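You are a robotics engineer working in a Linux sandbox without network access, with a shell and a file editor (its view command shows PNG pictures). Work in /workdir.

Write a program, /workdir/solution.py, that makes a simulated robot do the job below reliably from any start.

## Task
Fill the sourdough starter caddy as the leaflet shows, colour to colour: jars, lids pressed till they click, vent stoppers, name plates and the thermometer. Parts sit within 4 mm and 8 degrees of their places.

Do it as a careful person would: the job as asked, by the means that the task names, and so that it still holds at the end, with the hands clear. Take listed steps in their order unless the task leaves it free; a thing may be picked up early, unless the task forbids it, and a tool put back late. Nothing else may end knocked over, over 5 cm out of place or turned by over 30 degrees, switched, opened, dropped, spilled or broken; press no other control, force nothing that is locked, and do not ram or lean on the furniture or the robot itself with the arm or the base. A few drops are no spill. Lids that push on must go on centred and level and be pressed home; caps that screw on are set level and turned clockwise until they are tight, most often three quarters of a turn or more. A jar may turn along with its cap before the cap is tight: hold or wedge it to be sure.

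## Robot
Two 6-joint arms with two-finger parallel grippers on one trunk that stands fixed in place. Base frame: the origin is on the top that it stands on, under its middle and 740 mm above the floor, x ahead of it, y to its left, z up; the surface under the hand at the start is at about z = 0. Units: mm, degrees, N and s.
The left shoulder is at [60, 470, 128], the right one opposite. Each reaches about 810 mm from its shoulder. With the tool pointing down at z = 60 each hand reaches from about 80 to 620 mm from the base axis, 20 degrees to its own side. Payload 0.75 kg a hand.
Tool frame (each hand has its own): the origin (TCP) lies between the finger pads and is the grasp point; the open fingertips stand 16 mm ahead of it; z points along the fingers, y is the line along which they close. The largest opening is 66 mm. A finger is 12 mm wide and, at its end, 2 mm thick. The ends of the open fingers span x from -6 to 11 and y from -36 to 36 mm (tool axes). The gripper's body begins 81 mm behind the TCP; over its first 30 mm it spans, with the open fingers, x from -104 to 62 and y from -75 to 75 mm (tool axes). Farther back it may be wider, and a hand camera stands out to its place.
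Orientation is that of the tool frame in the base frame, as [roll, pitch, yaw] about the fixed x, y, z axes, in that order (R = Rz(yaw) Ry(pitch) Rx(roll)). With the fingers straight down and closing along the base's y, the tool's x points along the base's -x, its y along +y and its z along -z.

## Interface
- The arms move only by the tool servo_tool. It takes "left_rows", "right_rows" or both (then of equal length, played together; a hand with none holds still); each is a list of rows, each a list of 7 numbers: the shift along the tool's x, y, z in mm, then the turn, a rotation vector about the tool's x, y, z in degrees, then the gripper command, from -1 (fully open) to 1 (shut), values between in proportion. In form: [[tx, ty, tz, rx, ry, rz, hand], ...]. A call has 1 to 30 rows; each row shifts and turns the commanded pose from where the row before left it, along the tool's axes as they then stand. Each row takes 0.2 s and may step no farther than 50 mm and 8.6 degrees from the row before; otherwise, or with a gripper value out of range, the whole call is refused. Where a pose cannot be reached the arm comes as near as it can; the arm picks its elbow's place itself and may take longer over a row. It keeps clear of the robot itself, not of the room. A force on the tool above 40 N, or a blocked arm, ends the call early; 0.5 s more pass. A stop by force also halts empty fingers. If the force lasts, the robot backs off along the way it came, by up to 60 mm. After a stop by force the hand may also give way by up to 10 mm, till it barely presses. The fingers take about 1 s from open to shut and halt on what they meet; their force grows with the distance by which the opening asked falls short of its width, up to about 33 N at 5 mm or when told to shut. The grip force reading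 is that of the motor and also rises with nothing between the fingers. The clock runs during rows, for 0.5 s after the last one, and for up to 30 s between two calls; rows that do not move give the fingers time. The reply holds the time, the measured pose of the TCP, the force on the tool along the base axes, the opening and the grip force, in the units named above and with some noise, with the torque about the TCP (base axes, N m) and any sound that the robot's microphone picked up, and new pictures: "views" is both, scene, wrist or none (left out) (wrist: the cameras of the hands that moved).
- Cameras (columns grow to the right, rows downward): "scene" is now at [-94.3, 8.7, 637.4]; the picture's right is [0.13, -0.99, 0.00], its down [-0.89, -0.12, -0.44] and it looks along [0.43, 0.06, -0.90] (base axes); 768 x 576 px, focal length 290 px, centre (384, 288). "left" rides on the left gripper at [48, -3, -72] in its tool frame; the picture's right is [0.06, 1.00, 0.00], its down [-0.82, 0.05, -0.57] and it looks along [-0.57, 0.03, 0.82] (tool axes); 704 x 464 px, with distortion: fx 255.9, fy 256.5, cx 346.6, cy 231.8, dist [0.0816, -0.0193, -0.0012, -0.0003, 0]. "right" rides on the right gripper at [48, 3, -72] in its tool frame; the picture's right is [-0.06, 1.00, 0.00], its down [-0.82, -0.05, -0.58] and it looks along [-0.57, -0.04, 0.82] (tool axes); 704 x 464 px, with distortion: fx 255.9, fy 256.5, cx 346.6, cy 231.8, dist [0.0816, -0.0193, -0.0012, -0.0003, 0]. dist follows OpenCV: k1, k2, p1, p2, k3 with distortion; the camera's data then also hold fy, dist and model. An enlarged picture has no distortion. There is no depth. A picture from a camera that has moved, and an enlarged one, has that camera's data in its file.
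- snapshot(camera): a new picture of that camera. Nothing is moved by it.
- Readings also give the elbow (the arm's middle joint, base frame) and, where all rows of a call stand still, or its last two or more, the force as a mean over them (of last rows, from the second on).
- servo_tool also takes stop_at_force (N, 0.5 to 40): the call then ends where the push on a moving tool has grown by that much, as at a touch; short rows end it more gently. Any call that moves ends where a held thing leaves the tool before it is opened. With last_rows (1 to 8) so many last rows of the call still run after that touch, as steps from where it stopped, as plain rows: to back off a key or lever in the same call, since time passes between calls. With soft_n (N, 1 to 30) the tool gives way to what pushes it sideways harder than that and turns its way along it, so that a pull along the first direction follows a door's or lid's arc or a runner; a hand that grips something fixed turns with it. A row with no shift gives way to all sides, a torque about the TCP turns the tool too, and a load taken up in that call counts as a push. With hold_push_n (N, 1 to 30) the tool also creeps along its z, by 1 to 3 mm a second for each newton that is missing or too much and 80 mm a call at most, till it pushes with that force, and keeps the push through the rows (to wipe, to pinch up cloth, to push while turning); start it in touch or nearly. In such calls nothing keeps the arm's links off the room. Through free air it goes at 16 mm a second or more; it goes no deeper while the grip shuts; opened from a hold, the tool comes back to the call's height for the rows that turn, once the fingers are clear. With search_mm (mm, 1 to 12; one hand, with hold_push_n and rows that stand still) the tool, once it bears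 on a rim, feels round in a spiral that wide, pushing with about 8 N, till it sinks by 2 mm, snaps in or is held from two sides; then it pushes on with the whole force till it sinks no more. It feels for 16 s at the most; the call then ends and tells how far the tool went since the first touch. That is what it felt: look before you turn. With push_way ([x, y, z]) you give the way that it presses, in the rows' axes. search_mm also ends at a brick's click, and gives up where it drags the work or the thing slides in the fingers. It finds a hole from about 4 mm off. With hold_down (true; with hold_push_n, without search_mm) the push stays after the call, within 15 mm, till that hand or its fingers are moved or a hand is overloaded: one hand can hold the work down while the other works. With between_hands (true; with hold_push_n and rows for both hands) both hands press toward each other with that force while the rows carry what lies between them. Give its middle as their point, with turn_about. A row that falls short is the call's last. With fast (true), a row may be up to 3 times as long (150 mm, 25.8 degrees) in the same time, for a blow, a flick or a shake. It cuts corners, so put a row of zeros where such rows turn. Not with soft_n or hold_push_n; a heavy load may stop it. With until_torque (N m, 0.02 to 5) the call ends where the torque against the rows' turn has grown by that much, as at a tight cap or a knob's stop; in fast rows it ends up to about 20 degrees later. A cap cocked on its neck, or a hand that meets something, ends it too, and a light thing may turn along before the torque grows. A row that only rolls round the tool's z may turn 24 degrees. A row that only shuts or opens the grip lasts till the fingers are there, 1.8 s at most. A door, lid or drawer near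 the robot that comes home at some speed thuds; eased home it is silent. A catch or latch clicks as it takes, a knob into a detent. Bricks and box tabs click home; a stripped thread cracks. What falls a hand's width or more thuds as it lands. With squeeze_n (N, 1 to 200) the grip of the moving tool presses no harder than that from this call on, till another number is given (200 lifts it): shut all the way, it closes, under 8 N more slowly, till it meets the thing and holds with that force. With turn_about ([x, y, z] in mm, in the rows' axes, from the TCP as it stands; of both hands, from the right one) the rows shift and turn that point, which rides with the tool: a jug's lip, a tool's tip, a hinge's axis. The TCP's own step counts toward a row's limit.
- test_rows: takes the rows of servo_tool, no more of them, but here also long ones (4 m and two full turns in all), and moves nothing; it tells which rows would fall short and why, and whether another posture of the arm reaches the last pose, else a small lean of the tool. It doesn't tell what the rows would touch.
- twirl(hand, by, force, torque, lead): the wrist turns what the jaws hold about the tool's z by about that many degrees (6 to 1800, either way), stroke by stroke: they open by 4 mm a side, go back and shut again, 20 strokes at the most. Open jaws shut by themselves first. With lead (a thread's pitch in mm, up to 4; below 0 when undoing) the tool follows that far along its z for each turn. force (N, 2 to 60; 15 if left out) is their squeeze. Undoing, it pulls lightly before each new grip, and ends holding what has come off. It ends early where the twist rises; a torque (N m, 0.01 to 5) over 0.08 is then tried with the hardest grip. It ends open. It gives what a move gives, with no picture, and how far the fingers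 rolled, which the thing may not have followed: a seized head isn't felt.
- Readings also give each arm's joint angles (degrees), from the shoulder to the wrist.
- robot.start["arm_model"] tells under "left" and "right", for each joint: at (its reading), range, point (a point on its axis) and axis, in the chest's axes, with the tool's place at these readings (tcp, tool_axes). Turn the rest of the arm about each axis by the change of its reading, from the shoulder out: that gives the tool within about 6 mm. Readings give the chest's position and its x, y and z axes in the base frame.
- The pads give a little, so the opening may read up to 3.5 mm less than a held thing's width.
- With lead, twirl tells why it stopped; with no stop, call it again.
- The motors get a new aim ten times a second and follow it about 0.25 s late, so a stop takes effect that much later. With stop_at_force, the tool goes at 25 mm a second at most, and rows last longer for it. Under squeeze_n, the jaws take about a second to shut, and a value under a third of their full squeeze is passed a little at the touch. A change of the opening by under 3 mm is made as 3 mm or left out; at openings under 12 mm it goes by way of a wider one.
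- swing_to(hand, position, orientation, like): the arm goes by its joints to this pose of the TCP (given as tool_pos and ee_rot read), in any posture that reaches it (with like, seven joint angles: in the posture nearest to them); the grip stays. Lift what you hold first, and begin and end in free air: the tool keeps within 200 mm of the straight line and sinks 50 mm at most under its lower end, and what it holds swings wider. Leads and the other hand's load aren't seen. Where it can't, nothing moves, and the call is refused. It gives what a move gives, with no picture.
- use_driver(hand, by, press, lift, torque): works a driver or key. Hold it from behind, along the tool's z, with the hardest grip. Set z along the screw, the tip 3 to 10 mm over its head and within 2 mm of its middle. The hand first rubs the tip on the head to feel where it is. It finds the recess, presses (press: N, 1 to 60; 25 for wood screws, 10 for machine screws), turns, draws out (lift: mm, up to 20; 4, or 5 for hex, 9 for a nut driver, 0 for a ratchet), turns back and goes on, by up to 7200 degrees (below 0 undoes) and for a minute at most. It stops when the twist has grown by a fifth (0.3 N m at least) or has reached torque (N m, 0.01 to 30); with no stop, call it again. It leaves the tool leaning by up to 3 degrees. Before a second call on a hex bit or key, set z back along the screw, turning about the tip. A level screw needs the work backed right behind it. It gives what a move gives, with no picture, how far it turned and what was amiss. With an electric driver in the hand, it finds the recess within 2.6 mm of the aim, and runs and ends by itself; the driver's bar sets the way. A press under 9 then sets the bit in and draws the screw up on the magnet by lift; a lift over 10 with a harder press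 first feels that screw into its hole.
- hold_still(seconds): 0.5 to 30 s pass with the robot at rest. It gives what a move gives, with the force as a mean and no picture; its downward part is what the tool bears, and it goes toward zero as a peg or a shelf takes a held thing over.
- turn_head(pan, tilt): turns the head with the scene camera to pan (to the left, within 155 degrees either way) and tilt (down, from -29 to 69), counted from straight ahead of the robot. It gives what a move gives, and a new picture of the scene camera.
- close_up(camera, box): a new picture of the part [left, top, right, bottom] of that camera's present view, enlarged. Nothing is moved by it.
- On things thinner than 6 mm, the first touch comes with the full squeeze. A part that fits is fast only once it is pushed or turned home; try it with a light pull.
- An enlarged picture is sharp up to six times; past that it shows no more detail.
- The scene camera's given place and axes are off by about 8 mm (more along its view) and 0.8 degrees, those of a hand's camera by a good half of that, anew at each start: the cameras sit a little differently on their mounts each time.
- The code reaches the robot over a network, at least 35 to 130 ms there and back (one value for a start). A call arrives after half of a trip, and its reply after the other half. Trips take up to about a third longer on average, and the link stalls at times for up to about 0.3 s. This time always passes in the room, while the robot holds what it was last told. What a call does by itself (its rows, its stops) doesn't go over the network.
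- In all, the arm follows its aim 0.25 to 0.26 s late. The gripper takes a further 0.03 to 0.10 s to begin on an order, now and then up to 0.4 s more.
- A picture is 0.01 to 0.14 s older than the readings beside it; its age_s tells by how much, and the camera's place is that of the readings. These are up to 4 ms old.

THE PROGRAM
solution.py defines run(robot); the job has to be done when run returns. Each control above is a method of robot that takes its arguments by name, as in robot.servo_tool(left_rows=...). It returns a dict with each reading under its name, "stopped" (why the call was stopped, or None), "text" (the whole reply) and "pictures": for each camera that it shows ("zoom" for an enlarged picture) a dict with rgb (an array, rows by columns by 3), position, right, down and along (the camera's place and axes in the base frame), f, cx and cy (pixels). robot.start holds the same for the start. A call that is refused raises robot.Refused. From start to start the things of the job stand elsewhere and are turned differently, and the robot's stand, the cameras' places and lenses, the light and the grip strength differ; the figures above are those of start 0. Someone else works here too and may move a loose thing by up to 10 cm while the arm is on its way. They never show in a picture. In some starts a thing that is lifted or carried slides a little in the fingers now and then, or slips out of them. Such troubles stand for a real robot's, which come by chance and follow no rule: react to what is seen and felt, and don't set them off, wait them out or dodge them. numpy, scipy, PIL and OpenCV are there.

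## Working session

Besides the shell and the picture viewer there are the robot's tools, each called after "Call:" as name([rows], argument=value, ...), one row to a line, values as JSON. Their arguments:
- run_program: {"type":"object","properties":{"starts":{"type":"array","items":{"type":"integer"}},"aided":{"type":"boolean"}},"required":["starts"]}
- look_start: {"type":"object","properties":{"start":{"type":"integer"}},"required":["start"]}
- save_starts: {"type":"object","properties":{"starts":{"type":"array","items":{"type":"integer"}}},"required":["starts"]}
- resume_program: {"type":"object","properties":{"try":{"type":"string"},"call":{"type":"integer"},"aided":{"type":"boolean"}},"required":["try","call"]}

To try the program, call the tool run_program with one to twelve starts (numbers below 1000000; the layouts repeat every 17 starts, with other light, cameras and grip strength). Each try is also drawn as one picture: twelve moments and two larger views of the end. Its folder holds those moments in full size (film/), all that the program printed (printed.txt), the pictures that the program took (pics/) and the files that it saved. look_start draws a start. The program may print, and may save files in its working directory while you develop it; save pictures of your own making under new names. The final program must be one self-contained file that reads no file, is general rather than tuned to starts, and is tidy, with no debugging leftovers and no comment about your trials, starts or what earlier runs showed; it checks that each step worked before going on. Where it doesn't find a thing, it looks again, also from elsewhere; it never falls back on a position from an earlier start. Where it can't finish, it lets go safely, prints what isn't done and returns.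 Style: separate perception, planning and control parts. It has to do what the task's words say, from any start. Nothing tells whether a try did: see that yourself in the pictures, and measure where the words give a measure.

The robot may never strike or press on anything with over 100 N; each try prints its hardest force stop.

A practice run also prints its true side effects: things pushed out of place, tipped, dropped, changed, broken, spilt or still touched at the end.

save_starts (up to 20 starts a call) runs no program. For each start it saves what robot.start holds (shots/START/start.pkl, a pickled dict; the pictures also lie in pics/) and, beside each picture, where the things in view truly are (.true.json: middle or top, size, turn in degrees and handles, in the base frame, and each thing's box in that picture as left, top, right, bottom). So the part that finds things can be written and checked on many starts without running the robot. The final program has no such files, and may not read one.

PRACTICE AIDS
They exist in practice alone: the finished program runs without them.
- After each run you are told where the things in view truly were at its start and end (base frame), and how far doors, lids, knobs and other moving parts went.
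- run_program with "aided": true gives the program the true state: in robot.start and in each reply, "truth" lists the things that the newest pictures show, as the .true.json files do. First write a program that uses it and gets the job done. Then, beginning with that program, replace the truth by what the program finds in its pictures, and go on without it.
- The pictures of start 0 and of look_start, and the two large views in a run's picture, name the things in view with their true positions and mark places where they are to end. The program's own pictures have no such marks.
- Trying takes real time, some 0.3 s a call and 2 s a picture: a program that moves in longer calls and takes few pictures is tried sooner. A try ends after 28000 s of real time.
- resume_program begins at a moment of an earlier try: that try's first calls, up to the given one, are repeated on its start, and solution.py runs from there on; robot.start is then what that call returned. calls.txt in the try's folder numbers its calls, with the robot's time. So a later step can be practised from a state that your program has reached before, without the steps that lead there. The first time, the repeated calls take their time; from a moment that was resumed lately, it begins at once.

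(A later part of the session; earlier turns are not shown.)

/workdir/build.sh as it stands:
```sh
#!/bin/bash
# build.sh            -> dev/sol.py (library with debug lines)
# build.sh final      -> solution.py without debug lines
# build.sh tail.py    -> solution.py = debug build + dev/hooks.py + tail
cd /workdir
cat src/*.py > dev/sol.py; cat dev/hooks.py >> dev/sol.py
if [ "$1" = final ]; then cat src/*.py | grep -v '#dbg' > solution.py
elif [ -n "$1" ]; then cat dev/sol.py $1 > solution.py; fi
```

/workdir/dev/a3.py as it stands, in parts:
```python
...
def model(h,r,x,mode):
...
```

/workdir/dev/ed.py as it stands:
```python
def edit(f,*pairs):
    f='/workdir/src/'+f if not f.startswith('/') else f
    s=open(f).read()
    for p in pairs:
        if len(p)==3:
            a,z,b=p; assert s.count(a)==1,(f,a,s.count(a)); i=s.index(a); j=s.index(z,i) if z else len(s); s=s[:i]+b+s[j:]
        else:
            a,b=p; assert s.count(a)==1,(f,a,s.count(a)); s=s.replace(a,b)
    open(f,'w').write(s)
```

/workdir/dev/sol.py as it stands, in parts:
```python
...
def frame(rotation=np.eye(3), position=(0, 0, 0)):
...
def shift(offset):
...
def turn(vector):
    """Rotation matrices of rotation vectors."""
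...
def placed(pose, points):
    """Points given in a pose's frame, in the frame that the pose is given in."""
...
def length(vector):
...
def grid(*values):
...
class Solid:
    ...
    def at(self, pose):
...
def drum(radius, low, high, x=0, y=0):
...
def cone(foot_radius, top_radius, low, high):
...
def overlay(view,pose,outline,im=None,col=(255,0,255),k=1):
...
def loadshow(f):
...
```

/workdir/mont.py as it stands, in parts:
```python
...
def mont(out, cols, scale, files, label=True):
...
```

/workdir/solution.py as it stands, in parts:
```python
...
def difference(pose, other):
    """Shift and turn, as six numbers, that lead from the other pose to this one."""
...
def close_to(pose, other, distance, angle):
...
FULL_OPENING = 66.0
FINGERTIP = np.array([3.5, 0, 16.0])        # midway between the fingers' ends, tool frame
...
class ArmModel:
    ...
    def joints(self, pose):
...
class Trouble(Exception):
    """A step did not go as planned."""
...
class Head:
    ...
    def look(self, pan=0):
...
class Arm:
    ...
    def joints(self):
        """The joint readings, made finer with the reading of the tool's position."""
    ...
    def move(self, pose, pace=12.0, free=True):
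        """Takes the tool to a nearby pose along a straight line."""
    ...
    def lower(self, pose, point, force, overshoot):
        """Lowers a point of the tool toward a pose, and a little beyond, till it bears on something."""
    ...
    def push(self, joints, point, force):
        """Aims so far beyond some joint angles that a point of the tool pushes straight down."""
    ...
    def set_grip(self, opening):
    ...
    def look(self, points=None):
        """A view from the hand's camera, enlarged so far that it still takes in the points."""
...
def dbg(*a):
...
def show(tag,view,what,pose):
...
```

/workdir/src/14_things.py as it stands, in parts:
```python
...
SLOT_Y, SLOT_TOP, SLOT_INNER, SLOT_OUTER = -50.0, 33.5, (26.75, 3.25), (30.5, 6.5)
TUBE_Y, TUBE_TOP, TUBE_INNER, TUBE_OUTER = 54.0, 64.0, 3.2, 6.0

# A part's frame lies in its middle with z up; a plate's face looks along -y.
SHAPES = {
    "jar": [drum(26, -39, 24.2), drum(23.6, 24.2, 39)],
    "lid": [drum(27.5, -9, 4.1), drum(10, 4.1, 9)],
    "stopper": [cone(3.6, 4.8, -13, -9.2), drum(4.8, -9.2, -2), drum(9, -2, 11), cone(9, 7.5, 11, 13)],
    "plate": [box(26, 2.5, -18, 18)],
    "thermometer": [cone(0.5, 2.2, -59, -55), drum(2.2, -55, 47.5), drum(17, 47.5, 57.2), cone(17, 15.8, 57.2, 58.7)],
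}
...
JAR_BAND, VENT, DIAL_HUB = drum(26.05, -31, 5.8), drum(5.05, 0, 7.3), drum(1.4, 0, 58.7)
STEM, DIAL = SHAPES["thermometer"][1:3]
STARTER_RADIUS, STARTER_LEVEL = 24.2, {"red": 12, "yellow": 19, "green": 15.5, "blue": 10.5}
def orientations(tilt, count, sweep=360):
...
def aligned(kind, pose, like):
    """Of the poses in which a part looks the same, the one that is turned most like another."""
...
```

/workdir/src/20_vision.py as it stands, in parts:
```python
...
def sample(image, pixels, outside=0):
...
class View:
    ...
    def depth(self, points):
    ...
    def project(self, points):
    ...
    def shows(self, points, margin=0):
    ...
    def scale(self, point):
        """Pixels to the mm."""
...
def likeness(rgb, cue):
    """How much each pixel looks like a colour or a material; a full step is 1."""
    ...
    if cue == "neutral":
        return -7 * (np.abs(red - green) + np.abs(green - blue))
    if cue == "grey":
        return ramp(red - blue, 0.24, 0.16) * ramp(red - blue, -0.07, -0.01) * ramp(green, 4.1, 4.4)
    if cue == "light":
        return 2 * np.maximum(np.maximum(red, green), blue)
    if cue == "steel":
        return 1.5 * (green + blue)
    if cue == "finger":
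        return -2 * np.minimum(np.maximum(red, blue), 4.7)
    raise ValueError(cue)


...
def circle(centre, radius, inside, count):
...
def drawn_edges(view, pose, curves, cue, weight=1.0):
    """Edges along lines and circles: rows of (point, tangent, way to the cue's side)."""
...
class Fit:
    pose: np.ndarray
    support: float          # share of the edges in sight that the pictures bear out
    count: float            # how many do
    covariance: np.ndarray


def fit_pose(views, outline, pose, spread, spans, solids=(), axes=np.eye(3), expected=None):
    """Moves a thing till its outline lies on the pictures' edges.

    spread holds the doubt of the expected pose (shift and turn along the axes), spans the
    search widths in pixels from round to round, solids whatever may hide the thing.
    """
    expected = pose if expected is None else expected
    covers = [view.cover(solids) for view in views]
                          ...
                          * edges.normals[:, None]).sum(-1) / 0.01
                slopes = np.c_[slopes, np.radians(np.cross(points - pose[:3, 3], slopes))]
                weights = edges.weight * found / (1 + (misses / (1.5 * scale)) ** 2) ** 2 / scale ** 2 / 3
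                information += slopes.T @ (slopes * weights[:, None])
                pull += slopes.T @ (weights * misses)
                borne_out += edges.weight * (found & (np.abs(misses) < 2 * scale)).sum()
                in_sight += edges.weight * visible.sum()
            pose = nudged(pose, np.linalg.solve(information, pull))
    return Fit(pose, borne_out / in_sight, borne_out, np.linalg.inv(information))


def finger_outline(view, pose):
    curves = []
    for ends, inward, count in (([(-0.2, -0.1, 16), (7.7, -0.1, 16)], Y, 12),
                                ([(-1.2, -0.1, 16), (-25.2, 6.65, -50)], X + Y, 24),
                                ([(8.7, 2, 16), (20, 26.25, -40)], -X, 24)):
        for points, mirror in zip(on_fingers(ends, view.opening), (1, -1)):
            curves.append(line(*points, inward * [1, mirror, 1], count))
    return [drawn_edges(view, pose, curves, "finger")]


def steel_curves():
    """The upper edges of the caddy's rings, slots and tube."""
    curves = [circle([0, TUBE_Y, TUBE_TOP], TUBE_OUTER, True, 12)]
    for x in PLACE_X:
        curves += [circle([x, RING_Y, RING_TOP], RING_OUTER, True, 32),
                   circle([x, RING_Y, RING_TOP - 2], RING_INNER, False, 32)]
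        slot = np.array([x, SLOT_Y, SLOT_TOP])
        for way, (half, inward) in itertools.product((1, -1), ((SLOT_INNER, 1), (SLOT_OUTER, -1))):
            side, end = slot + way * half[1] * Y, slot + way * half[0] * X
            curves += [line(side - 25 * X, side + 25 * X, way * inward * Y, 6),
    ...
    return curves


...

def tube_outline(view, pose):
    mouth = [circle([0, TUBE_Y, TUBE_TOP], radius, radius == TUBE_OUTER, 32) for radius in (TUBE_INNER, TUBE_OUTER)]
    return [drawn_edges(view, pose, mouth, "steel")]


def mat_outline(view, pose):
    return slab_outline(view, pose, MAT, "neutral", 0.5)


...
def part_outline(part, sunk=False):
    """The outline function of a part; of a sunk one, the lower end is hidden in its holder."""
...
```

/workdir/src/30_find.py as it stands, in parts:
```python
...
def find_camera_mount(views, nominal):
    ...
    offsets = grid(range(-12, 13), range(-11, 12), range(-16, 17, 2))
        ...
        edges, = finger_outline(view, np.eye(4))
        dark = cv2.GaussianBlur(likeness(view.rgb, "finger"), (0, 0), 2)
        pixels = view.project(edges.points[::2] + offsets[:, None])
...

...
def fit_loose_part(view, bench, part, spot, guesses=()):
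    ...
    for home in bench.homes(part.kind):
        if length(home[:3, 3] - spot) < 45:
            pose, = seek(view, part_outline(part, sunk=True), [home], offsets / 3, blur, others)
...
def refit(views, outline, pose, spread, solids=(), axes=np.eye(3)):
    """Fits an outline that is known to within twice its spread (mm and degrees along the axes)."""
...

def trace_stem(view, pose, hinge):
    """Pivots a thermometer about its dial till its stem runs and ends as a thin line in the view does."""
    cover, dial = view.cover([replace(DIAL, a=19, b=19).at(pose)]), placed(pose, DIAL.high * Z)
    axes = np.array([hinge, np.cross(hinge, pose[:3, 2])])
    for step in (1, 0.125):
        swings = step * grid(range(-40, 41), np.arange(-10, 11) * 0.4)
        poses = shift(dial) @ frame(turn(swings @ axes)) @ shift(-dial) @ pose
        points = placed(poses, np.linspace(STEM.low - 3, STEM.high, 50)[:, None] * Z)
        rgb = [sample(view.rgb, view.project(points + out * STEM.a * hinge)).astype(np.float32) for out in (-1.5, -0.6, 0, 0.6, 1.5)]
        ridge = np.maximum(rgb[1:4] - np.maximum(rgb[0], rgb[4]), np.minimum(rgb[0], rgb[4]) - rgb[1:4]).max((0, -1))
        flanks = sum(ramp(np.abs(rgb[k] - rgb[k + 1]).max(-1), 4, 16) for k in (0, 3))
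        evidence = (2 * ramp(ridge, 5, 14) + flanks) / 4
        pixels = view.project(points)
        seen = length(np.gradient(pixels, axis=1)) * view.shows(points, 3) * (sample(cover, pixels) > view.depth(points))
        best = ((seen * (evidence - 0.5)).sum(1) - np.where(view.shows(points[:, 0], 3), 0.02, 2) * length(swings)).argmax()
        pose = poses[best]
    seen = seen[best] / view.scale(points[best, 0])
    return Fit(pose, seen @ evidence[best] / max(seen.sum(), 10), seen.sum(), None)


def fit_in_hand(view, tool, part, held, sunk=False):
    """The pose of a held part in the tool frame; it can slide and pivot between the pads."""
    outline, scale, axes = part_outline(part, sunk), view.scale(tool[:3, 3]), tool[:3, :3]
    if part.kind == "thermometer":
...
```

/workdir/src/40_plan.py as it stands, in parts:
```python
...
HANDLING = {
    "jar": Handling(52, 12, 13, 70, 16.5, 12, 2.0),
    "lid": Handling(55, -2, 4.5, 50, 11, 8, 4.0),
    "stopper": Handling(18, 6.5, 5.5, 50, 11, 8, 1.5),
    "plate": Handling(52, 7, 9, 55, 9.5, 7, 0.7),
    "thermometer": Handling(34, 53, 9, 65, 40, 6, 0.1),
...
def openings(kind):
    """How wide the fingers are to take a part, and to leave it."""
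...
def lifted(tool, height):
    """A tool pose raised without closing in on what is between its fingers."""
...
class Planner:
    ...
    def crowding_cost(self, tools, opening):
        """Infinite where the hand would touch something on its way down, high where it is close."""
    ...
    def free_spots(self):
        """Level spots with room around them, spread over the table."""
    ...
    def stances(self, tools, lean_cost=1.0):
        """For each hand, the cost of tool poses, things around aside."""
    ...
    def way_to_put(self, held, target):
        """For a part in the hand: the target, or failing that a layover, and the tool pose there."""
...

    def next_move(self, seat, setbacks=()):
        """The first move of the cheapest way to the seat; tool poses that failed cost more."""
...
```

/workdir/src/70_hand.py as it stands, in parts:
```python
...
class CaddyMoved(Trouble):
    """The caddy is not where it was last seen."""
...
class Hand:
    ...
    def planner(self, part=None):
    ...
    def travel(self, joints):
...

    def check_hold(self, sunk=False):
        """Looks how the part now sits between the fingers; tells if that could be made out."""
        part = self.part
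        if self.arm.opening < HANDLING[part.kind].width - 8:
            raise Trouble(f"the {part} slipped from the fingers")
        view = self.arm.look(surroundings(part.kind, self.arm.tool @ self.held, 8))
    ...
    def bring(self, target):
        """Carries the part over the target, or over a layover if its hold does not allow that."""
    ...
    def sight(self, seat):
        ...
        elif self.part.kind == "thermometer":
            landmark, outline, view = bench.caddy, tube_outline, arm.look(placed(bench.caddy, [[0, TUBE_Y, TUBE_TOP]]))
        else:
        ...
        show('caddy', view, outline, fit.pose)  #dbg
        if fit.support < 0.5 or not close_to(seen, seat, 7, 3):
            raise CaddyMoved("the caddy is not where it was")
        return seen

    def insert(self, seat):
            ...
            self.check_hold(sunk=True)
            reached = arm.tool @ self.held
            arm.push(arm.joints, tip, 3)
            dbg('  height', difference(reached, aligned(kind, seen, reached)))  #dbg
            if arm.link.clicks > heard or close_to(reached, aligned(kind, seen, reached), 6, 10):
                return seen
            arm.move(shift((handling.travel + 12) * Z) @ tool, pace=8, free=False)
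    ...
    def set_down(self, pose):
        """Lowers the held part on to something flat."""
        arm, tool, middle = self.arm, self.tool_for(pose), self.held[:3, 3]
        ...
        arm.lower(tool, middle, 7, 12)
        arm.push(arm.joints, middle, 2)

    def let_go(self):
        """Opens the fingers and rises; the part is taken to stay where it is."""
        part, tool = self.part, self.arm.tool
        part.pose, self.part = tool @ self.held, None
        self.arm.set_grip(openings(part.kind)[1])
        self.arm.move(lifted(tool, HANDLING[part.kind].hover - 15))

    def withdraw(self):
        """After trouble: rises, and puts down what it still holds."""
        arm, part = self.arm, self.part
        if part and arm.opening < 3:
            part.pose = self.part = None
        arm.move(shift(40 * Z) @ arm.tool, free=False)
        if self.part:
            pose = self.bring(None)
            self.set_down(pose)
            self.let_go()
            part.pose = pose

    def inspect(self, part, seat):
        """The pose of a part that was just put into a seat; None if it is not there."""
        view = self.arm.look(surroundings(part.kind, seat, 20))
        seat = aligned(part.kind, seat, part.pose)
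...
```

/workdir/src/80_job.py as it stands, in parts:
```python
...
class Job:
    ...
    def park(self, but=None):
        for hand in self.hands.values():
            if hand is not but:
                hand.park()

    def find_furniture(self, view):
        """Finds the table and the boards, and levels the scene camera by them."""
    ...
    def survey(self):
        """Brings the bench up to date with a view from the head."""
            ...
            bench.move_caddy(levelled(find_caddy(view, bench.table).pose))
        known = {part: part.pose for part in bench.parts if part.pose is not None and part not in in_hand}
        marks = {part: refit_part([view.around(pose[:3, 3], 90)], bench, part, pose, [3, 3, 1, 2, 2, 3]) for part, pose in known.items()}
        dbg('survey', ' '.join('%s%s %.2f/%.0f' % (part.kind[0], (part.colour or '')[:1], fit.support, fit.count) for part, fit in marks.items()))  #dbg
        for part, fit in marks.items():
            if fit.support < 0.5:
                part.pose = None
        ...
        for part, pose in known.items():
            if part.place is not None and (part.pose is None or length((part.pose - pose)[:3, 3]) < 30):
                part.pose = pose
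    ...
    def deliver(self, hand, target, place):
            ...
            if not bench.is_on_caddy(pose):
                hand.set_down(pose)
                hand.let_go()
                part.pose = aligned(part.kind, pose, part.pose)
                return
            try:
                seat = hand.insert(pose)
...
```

View /workdir/v/a.png

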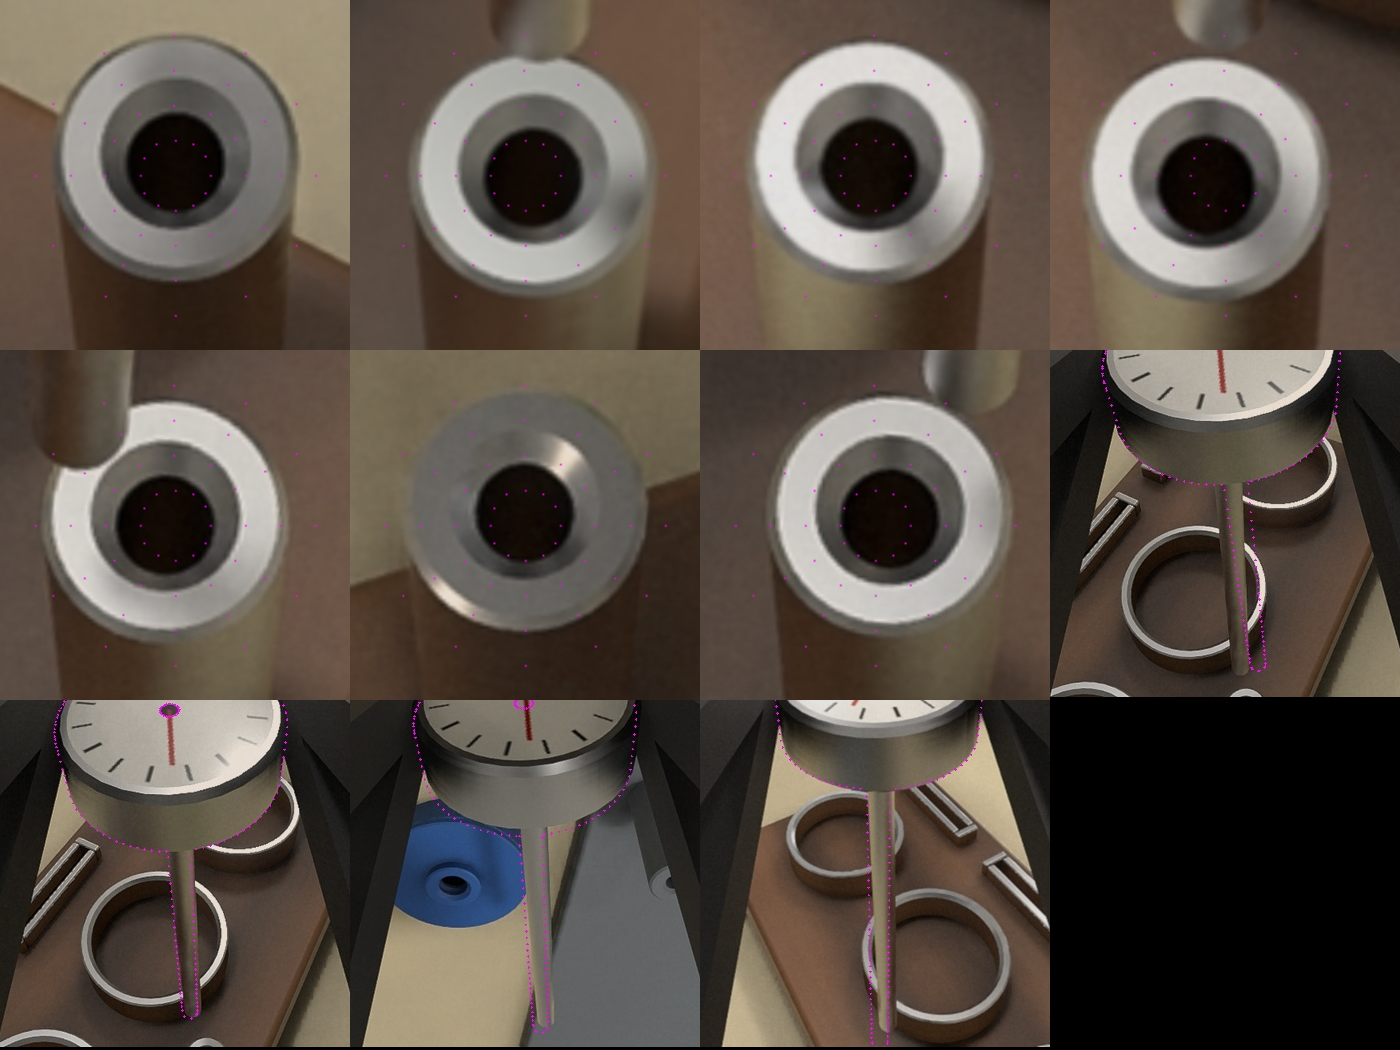

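```bash
cd /workdir/dev; python3 - <<'E'
from ed import edit
edit('14_things.py',
 ('54.0, 64.0, 3.2, 6.0','54.0, 64.0, 2.8, 6.8'),
 ('[cone(0.5, 2.2, -59, -55), drum(2.2, -55, 47.5),','[cone(1, 2.45, -59, -55), drum(2.45, -55, 47.5),'),
 ('STEM, DIAL = SHAPES["thermometer"][1:3]','STEM_TIP, STEM, DIAL, _ = SHAPES["thermometer"]'))
edit('20_vision.py',
 ('def tube_outline(','def mat_outline(','''def tube_outline(view, pose):
    """The dark hole at the foot of the tube's funnel."""
    return [drawn_edges(view, pose, [circle([0, TUBE_Y, TUBE_TOP - 1.5], TUBE_INNER, True, 48)], "dark")]


'''),
 ('if cue == "finger":','if cue == "dark":'),
 ('curves, "finger")','curves, "dark")'))
edit('30_find.py',
 ('likeness(view.rgb, "finger")','likeness(view.rgb, "dark")'),
 ('def trace_stem(','def fit_in_hand(','''def trace_stem(view, pose, hinge):
    """Pivots a held thermometer about its dial till its stem ends where the view's upright line does."""
    smooth = cv2.GaussianBlur(view.rgb.astype(np.float32), (0, 0), 1.2)
    down, across = (np.abs(slope).max(-1) for slope in np.gradient(smooth, axis=(0, 1)))
    upright, level = (slope / (slope + 1.5) for slope in ((across - down - 0.4).clip(0), (down - 0.3 * across - 1).clip(0)))
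    cover, dial = view.cover([replace(DIAL, a=18, b=18).at(pose)]), placed(pose, DIAL.high * Z)
    for step in (1, 0.125):
        outward = np.cross(pose[:3, 2], hinge)
        swings = step * grid(range(-40, 41), np.arange(-7, 8) * 0.2)
        turns = turn(swings @ [hinge, outward])
        poses = shift(dial) @ frame(turns) @ shift(-dial) @ pose
        points = placed(poses, np.linspace(STEM.low, STEM.high, 80)[:, None] * Z)
        ends = placed(poses, STEM_TIP.low * Z) + STEM_TIP.a * turns @ outward
        left, middle, right = (view.project(points + way * STEM.a * hinge) for way in (-1, 0, 1))
        evidence = (sample(upright, left) + sample(upright, right)) / 2 - 1.5 * sample(level, middle)
        seen = length(np.gradient(middle, axis=1)) * view.shows(points, 3) * (sample(cover, middle) > view.depth(points))
        score = (seen * (evidence - 0.25)).sum(1) + 3 * sample(level, view.project(ends))
        best = (score - np.where(view.shows(ends, 3), 0.05, 2) * length(swings)).argmax()
        pose = poses[best]
    return Fit(pose, seen[best] @ (evidence[best] > 0.25) / max(seen[best].sum(), 20), seen[best].sum(), None)


'''))
E
cd ..; ./build.sh; cd dev; cat > t4.py <<'E'
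from data import *
ims=[]
for r in sorted(glob.glob('../runs/%s*'%sys.argv[1])):
    h0=None
    for f in sorted(glob.glob(r+'/o/*.pkl')):
        if 'second' in f: h0=None
        if 'held' not in f: continue
        v,p,pose,b,held,tool=loadshow(f)
        if p.kind!='thermometer': continue
        if h0 is None: h0=held
        fit=fit_in_hand(v,tool,p,h0); h=fit.pose; tip=placed(h,-59*Z)
        print(r[-6:],f[-13:-9],'%.2f %3.0f'%(fit.support,fit.count),'th %.1f'%np.degrees(np.arctan2(h[0,2],-h[2,2])),'dial',placed(h,57*Z),'tip',tip,'z %.0f'%placed(tool,tip)[2])
        ims.append(overlay(v,tool@h,part_outline(p))[:,220:484])
mont('../v/a.png',8,.72,ims[:24])
E
python3 t4.py 019
```

```text
900006 0093 1.00 188 th 80.7 dial [5.9 0.  6.1] tip [-108.6   -0.9   24.8] z 70
900006 0095 1.00 193 th 80.6 dial [5.8 0.  6. ] tip [-108.6   -1.2   25. ] z 86
900006 0098 0.99 189 th 80.7 dial [ 5.8 -0.   6. ] tip [-108.7   -0.9   24.7] z 76
900006 0117 1.00 118 th 71.1 dial [ 4.9 -0.   7.2] tip [-104.8   -2.3   44.7] z 28
900008 0094 1.00 166 th 80.3 dial [ 5.9 -0.1  6.1] tip [-108.4   -0.    25.6] z 82
900008 0096 1.00 168 th 80.1 dial [ 6.7 -0.   5.2] tip [-107.6   -0.    25.1] z 89
900008 0099 0.95 152 th 79.4 dial [ 6.5 -0.   5.3] tip [-107.5   -0.1   26.6] z 74
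900008 0115 0.95 115 th 75.1 dial [5.1 0.1 7. ] tip [-107.    -0.5   36.8] z 27
900014 0120 1.00 229 th 90.7 dial [ 1.9 -0.1  6.7] tip [-114.1   -1.3    5.3] z 56
900014 0123 0.99 234 th 90.7 dial [ 1.9 -0.1  6.6] tip [-114.1   -1.4    5.1] z 91
900014 0137 0.97 222 th 90.4 dial [ 1.7 -0.1  6.7] tip [-114.3   -1.4    5.9] z 322
900014 0139 1.00 233 th 90.5 dial [ 1.7 -0.1  6.5] tip [-114.3   -1.3    5.5] z 90
900014 0142 1.00 232 th 90.5 dial [ 1.7 -0.1  6.3] tip [-114.2   -1.4    5.3] z 78
900014 0156 1.00 156 th 83.3 dial [-1.7  0.  12.6] tip [-117.    -1.2   26. ] z 25
900018 0093 1.00 182 th 80.5 dial [6.7 0.  6.1] tip [-107.7   -1.    25.2] z 72
900018 0095 0.96 181 th 80.7 dial [6.7 0.  6. ] tip [-107.8   -0.8   24.8] z 90
900018 0098 1.00 180 th 80.0 dial [6.8 0.  5.9] tip [-107.5   -0.9   26.1] z 78
900018 0112 0.99 174 th 80.6 dial [6.5 0.  6. ] tip [-107.9   -0.8   24.9] z 291
900018 0114 0.99 167 th 78.9 dial [ 4.5 -0.   6.7] tip [-109.4   -0.2   29. ] z 88
900018 0128 0.97 170 th 78.9 dial [ 4.3 -0.   6.7] tip [-109.5   -0.1   29. ] z 287
900018 0130 0.97 172 th 79.0 dial [ 4.2 -0.   6.8] tip [-109.7   -0.3   28.8] z 90
900018 0145 0.93 162 th 77.9 dial [4.1 0.  6.7] tip [-109.3   -0.3   30.9] z 326
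900018 0147 0.98 161 th 78.7 dial [ 4.  -0.   6.8] tip [-109.8   -0.2   29.5] z 62
900018 0178 0.98 180 th 81.0 dial [ 5.8 -0.1  4.7] tip [-108.7    1.3   22.7] z 70
900018 0180 0.99 159 th 79.5 dial [ 2.3 -0.   5.3] tip [-111.7   -0.    26.4] z 85
900018 0183 0.99 169 th 79.4 dial [2.5 0.  5.1] tip [-111.6    0.1   26.5] z 80
900018 0201 0.99  88 th 69.0 dial [ 1.9 -0.1  5.5] tip [-106.4   -1.1   47.1] z 27
```

View /workdir/v/a.png

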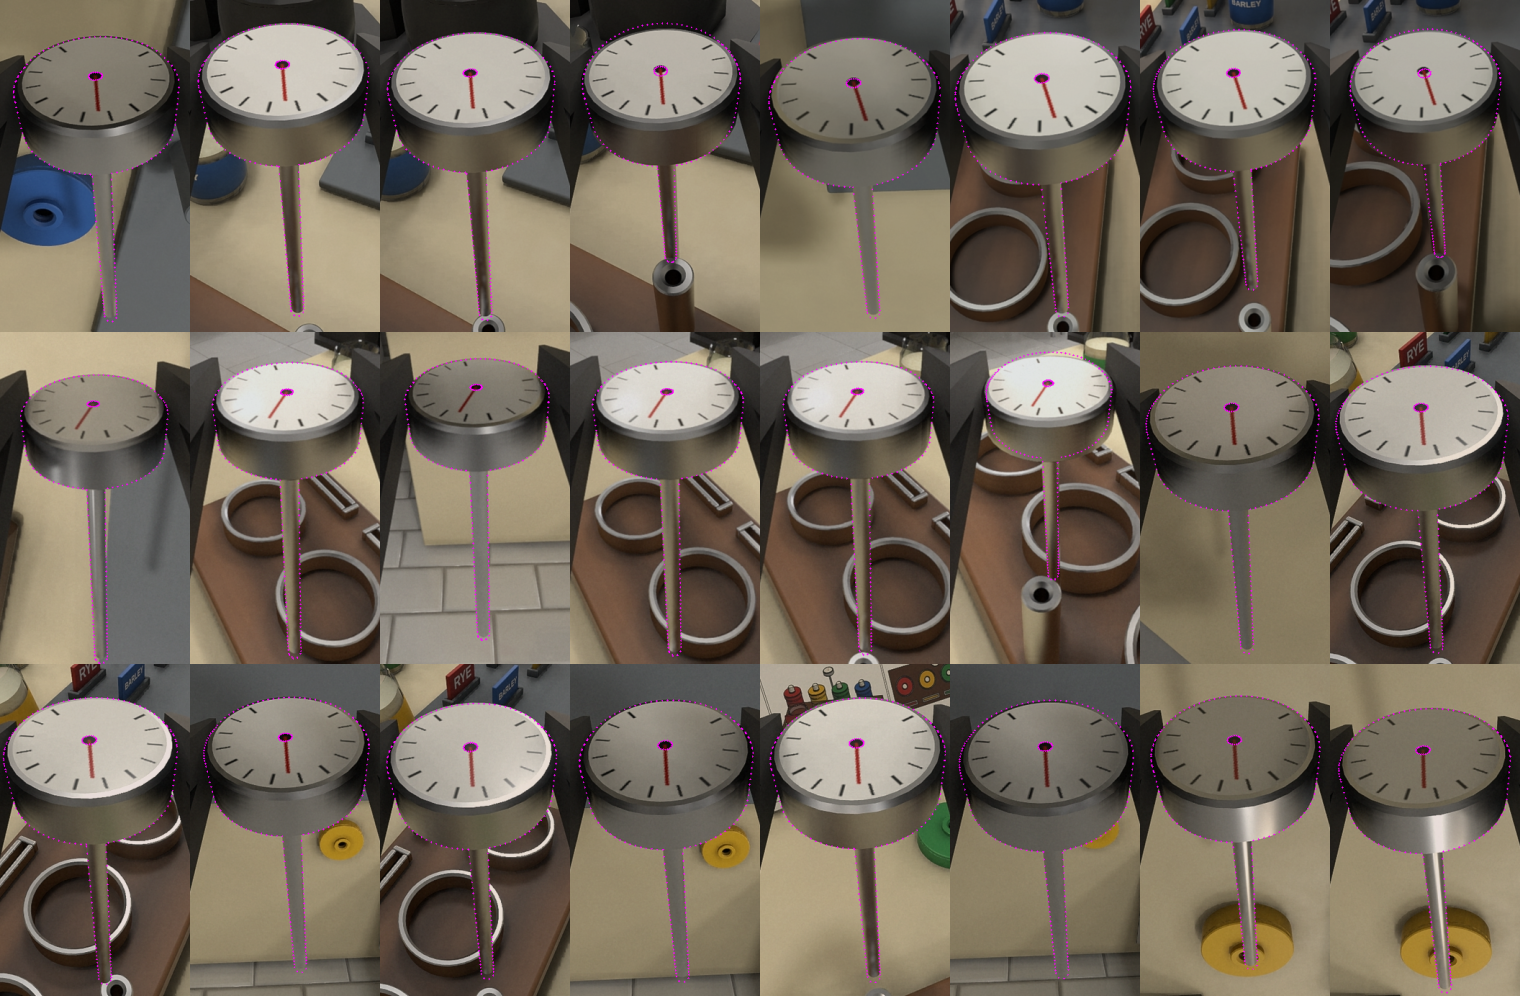

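```bash
cd /workdir/dev; python3 - <<'E'
from ed import edit
edit('20_vision.py',
 ('''    support: float          # share of the edges in sight that the pictures bear out
    count: float            # how many do
    covariance: np.ndarray
''','''    support: float          # share of the edges in sight that the pictures bear out
    in_sight: float         # how many edges are in sight
    covariance: np.ndarray = None

    @property
    def count(self):
        return self.support * self.in_sight

    @property
    def refuted(self):
        return self.support < 0.5 and self.in_sight > 15
'''),
 ('borne_out / in_sight, borne_out,','borne_out / in_sight, in_sight,'))
edit('30_find.py',
 (', seen[best].sum(), None)',', seen[best].sum())'),
 ('''        if length(home[:3, 3] - spot) < 45:''','''        if length(view.project(home[:3, 3]) - view.project(spot)) < 40 * view.scale(spot):'''))
edit('70_hand.py',
 ('''        if fit.support < 0.5 or not close_to(seen, seat, 7, 3):
            raise CaddyMoved("the caddy is not where it was")
        return seen
''','''        if fit.refuted or (fit.count > 8 and not close_to(seen, seat, 7, 3)):
            raise CaddyMoved("the caddy is not where it was")
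        return seen if fit.count > 8 else seat

    def is_seated(self, seat):
        """Whether the held part has gone in; the thermometer must also fill the tube's dark hole."""
        kind, reached = self.part.kind, self.arm.tool @ self.held
        dbg('  height', difference(reached, aligned(kind, seat, reached)))  #dbg
        if kind != "thermometer":
            return close_to(reached, aligned(kind, seat, reached), 6, 10)
        view = self.arm.look(placed(self.bench.caddy, [TUBE_MOUTH]))
        hole = refit([view], tube_outline, self.bench.caddy, [3, 3, 0.5, 0.1, 0.1, 0.1])
        dbg('  hole', hole.support, hole.count)  #dbg
        show('hole', view, tube_outline, hole.pose)  #dbg
        return hole.support < 0.75 and (reached - seat)[2, 3] < 20
'''),
 ('placed(bench.caddy, [[0, TUBE_Y, TUBE_TOP]])','placed(bench.caddy, [TUBE_MOUTH])'),
 ('''            reached = arm.tool @ self.held
            arm.push(arm.joints, tip, 3)
            dbg('  height', difference(reached, aligned(kind, seen, reached)))  #dbg
            if arm.link.clicks > heard or close_to(reached, aligned(kind, seen, reached), 6, 10):
''','''            seated = self.is_seated(seen) or arm.link.clicks > heard
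            arm.push(arm.joints, tip, 3)
            if seated:
'''),
 ('''        if self.arm.opening < HANDLING[part.kind].width - 8:
''','''        if not self.has_hold_of(part):
'''),
 ('''    def check_hold(self, sunk=False):''','''    def has_hold_of(self, part):
        return self.arm.opening > HANDLING[part.kind].width - 8

    def check_hold(self, sunk=False):'''),
 ('    def withdraw(self):','    def inspect(','''    def withdraw(self):
        """After trouble: rises, and puts down what it still holds."""
        arm, part = self.arm, self.part
        arm.move(shift(np.clip(200 - arm.tool[2, 3], 0, 45) * Z) @ arm.tool, free=False)
        if not part:
            return
        arm.set_grip(0)
        if self.has_hold_of(part) and self.planner().way_to_put(self.held, None):
            self.set_down(self.bring(None))
        else:
            if arm.opening > 1:
                self.set_down_by_touch()
            part.pose = self.part = None

'''),
 ('''        arm.push(arm.joints, middle, 2)
''','''        arm.push(arm.joints, middle, 2)
        self.let_go(pose)

    def set_down_by_touch(self):
        """Lowers what the fingers hold, however they hold it, on to a free spot and leaves it there."""
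        tool = self.planner().spare_stance()
        self.travel(self.model.joints(shift(130 * Z) @ tool))
        self.arm.lower(tool, FINGERTIP, 7, 0)
        self.arm.set_grip(FULL_OPENING)
        self.arm.move(shift(130 * Z) @ tool)
'''),
 ('    def let_go(self):','    def withdraw(','''    def let_go(self, pose):
        """Opens the fingers and rises from a part that rests at a pose."""
        part, tool = self.part, self.arm.tool
        part.pose, self.part = aligned(part.kind, pose, tool @ self.held), None
        self.arm.set_grip(openings(part.kind)[1])
        self.arm.move(lifted(tool, HANDLING[part.kind].hover - 15))

'''),
 ('"""Lowers the held part on to something flat."""','"""Lowers the held part on to something flat and leaves it there."""'))
edit('14_things.py',('\n\n# A part\'s frame','\nTUBE_MOUTH = np.array([0, TUBE_Y, TUBE_TOP])\n\n# A part\'s frame'))
edit('20_vision.py',('circle([0, TUBE_Y, TUBE_TOP], TUBE_OUTER','circle(TUBE_MOUTH, TUBE_OUTER'),('circle([0, TUBE_Y, TUBE_TOP - 1.5],','circle(TUBE_MOUTH - 1.5 * Z,'))
edit('40_plan.py',
 ('    def next_move(','''    def spare_stance(self):
        """A tool pose with the fingertips just over a free spot."""
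        spots = shift(np.array(self.free_spots()) + 24 * Z)
        tools = (spots[:, None] @ frame(orientations(180, 8))).reshape(-1, 4, 4)
        return tools[(self.stances(tools)[0] + self.crowding_cost(tools, FULL_OPENING)).argmin()]

    def next_move('''))
edit('80_job.py',
 ('''                hand.set_down(pose)
                hand.let_go()
                part.pose = aligned(part.kind, pose, part.pose)
                return
''','''                hand.set_down(pose)
                return
'''),
 ('''        hand.let_go()
        part.pose = aligned(part.kind, pose, part.pose)
''','''        hand.let_go(pose)
'''),
 ('''        for part, fit in marks.items():
            if fit.support < 0.5:''','''        for part, fit in marks.items():
            if fit.refuted or (fit.support < 0.5 and part.place is None):'''),
 ('''        known = {part: part.pose for part in bench.parts if part.pose is not None and part not in in_hand}
''','''        capped = [("jar", part.place) for part in bench.parts if part.kind == "lid" and part.place is not None]
        known = {part: part.pose for part in bench.parts
                 if part.pose is not None and part not in in_hand and (part.kind, part.place) not in capped}
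'''),
 ('(part.pose is None or length((part.pose - pose)[:3, 3]) < 30)','part.pose is not None and close_to(aligned(part.kind, part.pose, pose), pose, 10, 12)'),
 ('''        for hand in self.hands.values():
            if hand.part or not hand.parked:
                hand.withdraw()
        self.survey()
''','''        for _ in range(5):
            try:
                for hand in self.hands.values():
                    if hand.part or not hand.parked:
                        hand.withdraw()
                self.survey()
                return
            except Trouble as trouble:
                print(f"While backing off: {trouble}")
                dbg('TROUBLE', trouble)  #dbg
        raise Trouble("the hands cannot be freed")
'''))
E
cd ..; ./build.sh dev/none.py; python3 -m pyflakes solution.py 2>/dev/null | head; cd dev; python3 s2.py 0 3 2>&1 | tail -3; python3 -c "print([(s,s%17) for s in range(102,119)])"
```

```text
0 20.6s True med 2.1 []
3 18.9s True med 1.7 [] thermometer [-7. -1.  7.] 88-8;
[(102, 0), (103, 1), (104, 2), (105, 3), (106, 4), (107, 5), (108, 6), (109, 7), (110, 8), (111, 9), (112, 10), (113, 11), (114, 12), (115, 13), (116, 14), (117, 15), (118, 16)]
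```

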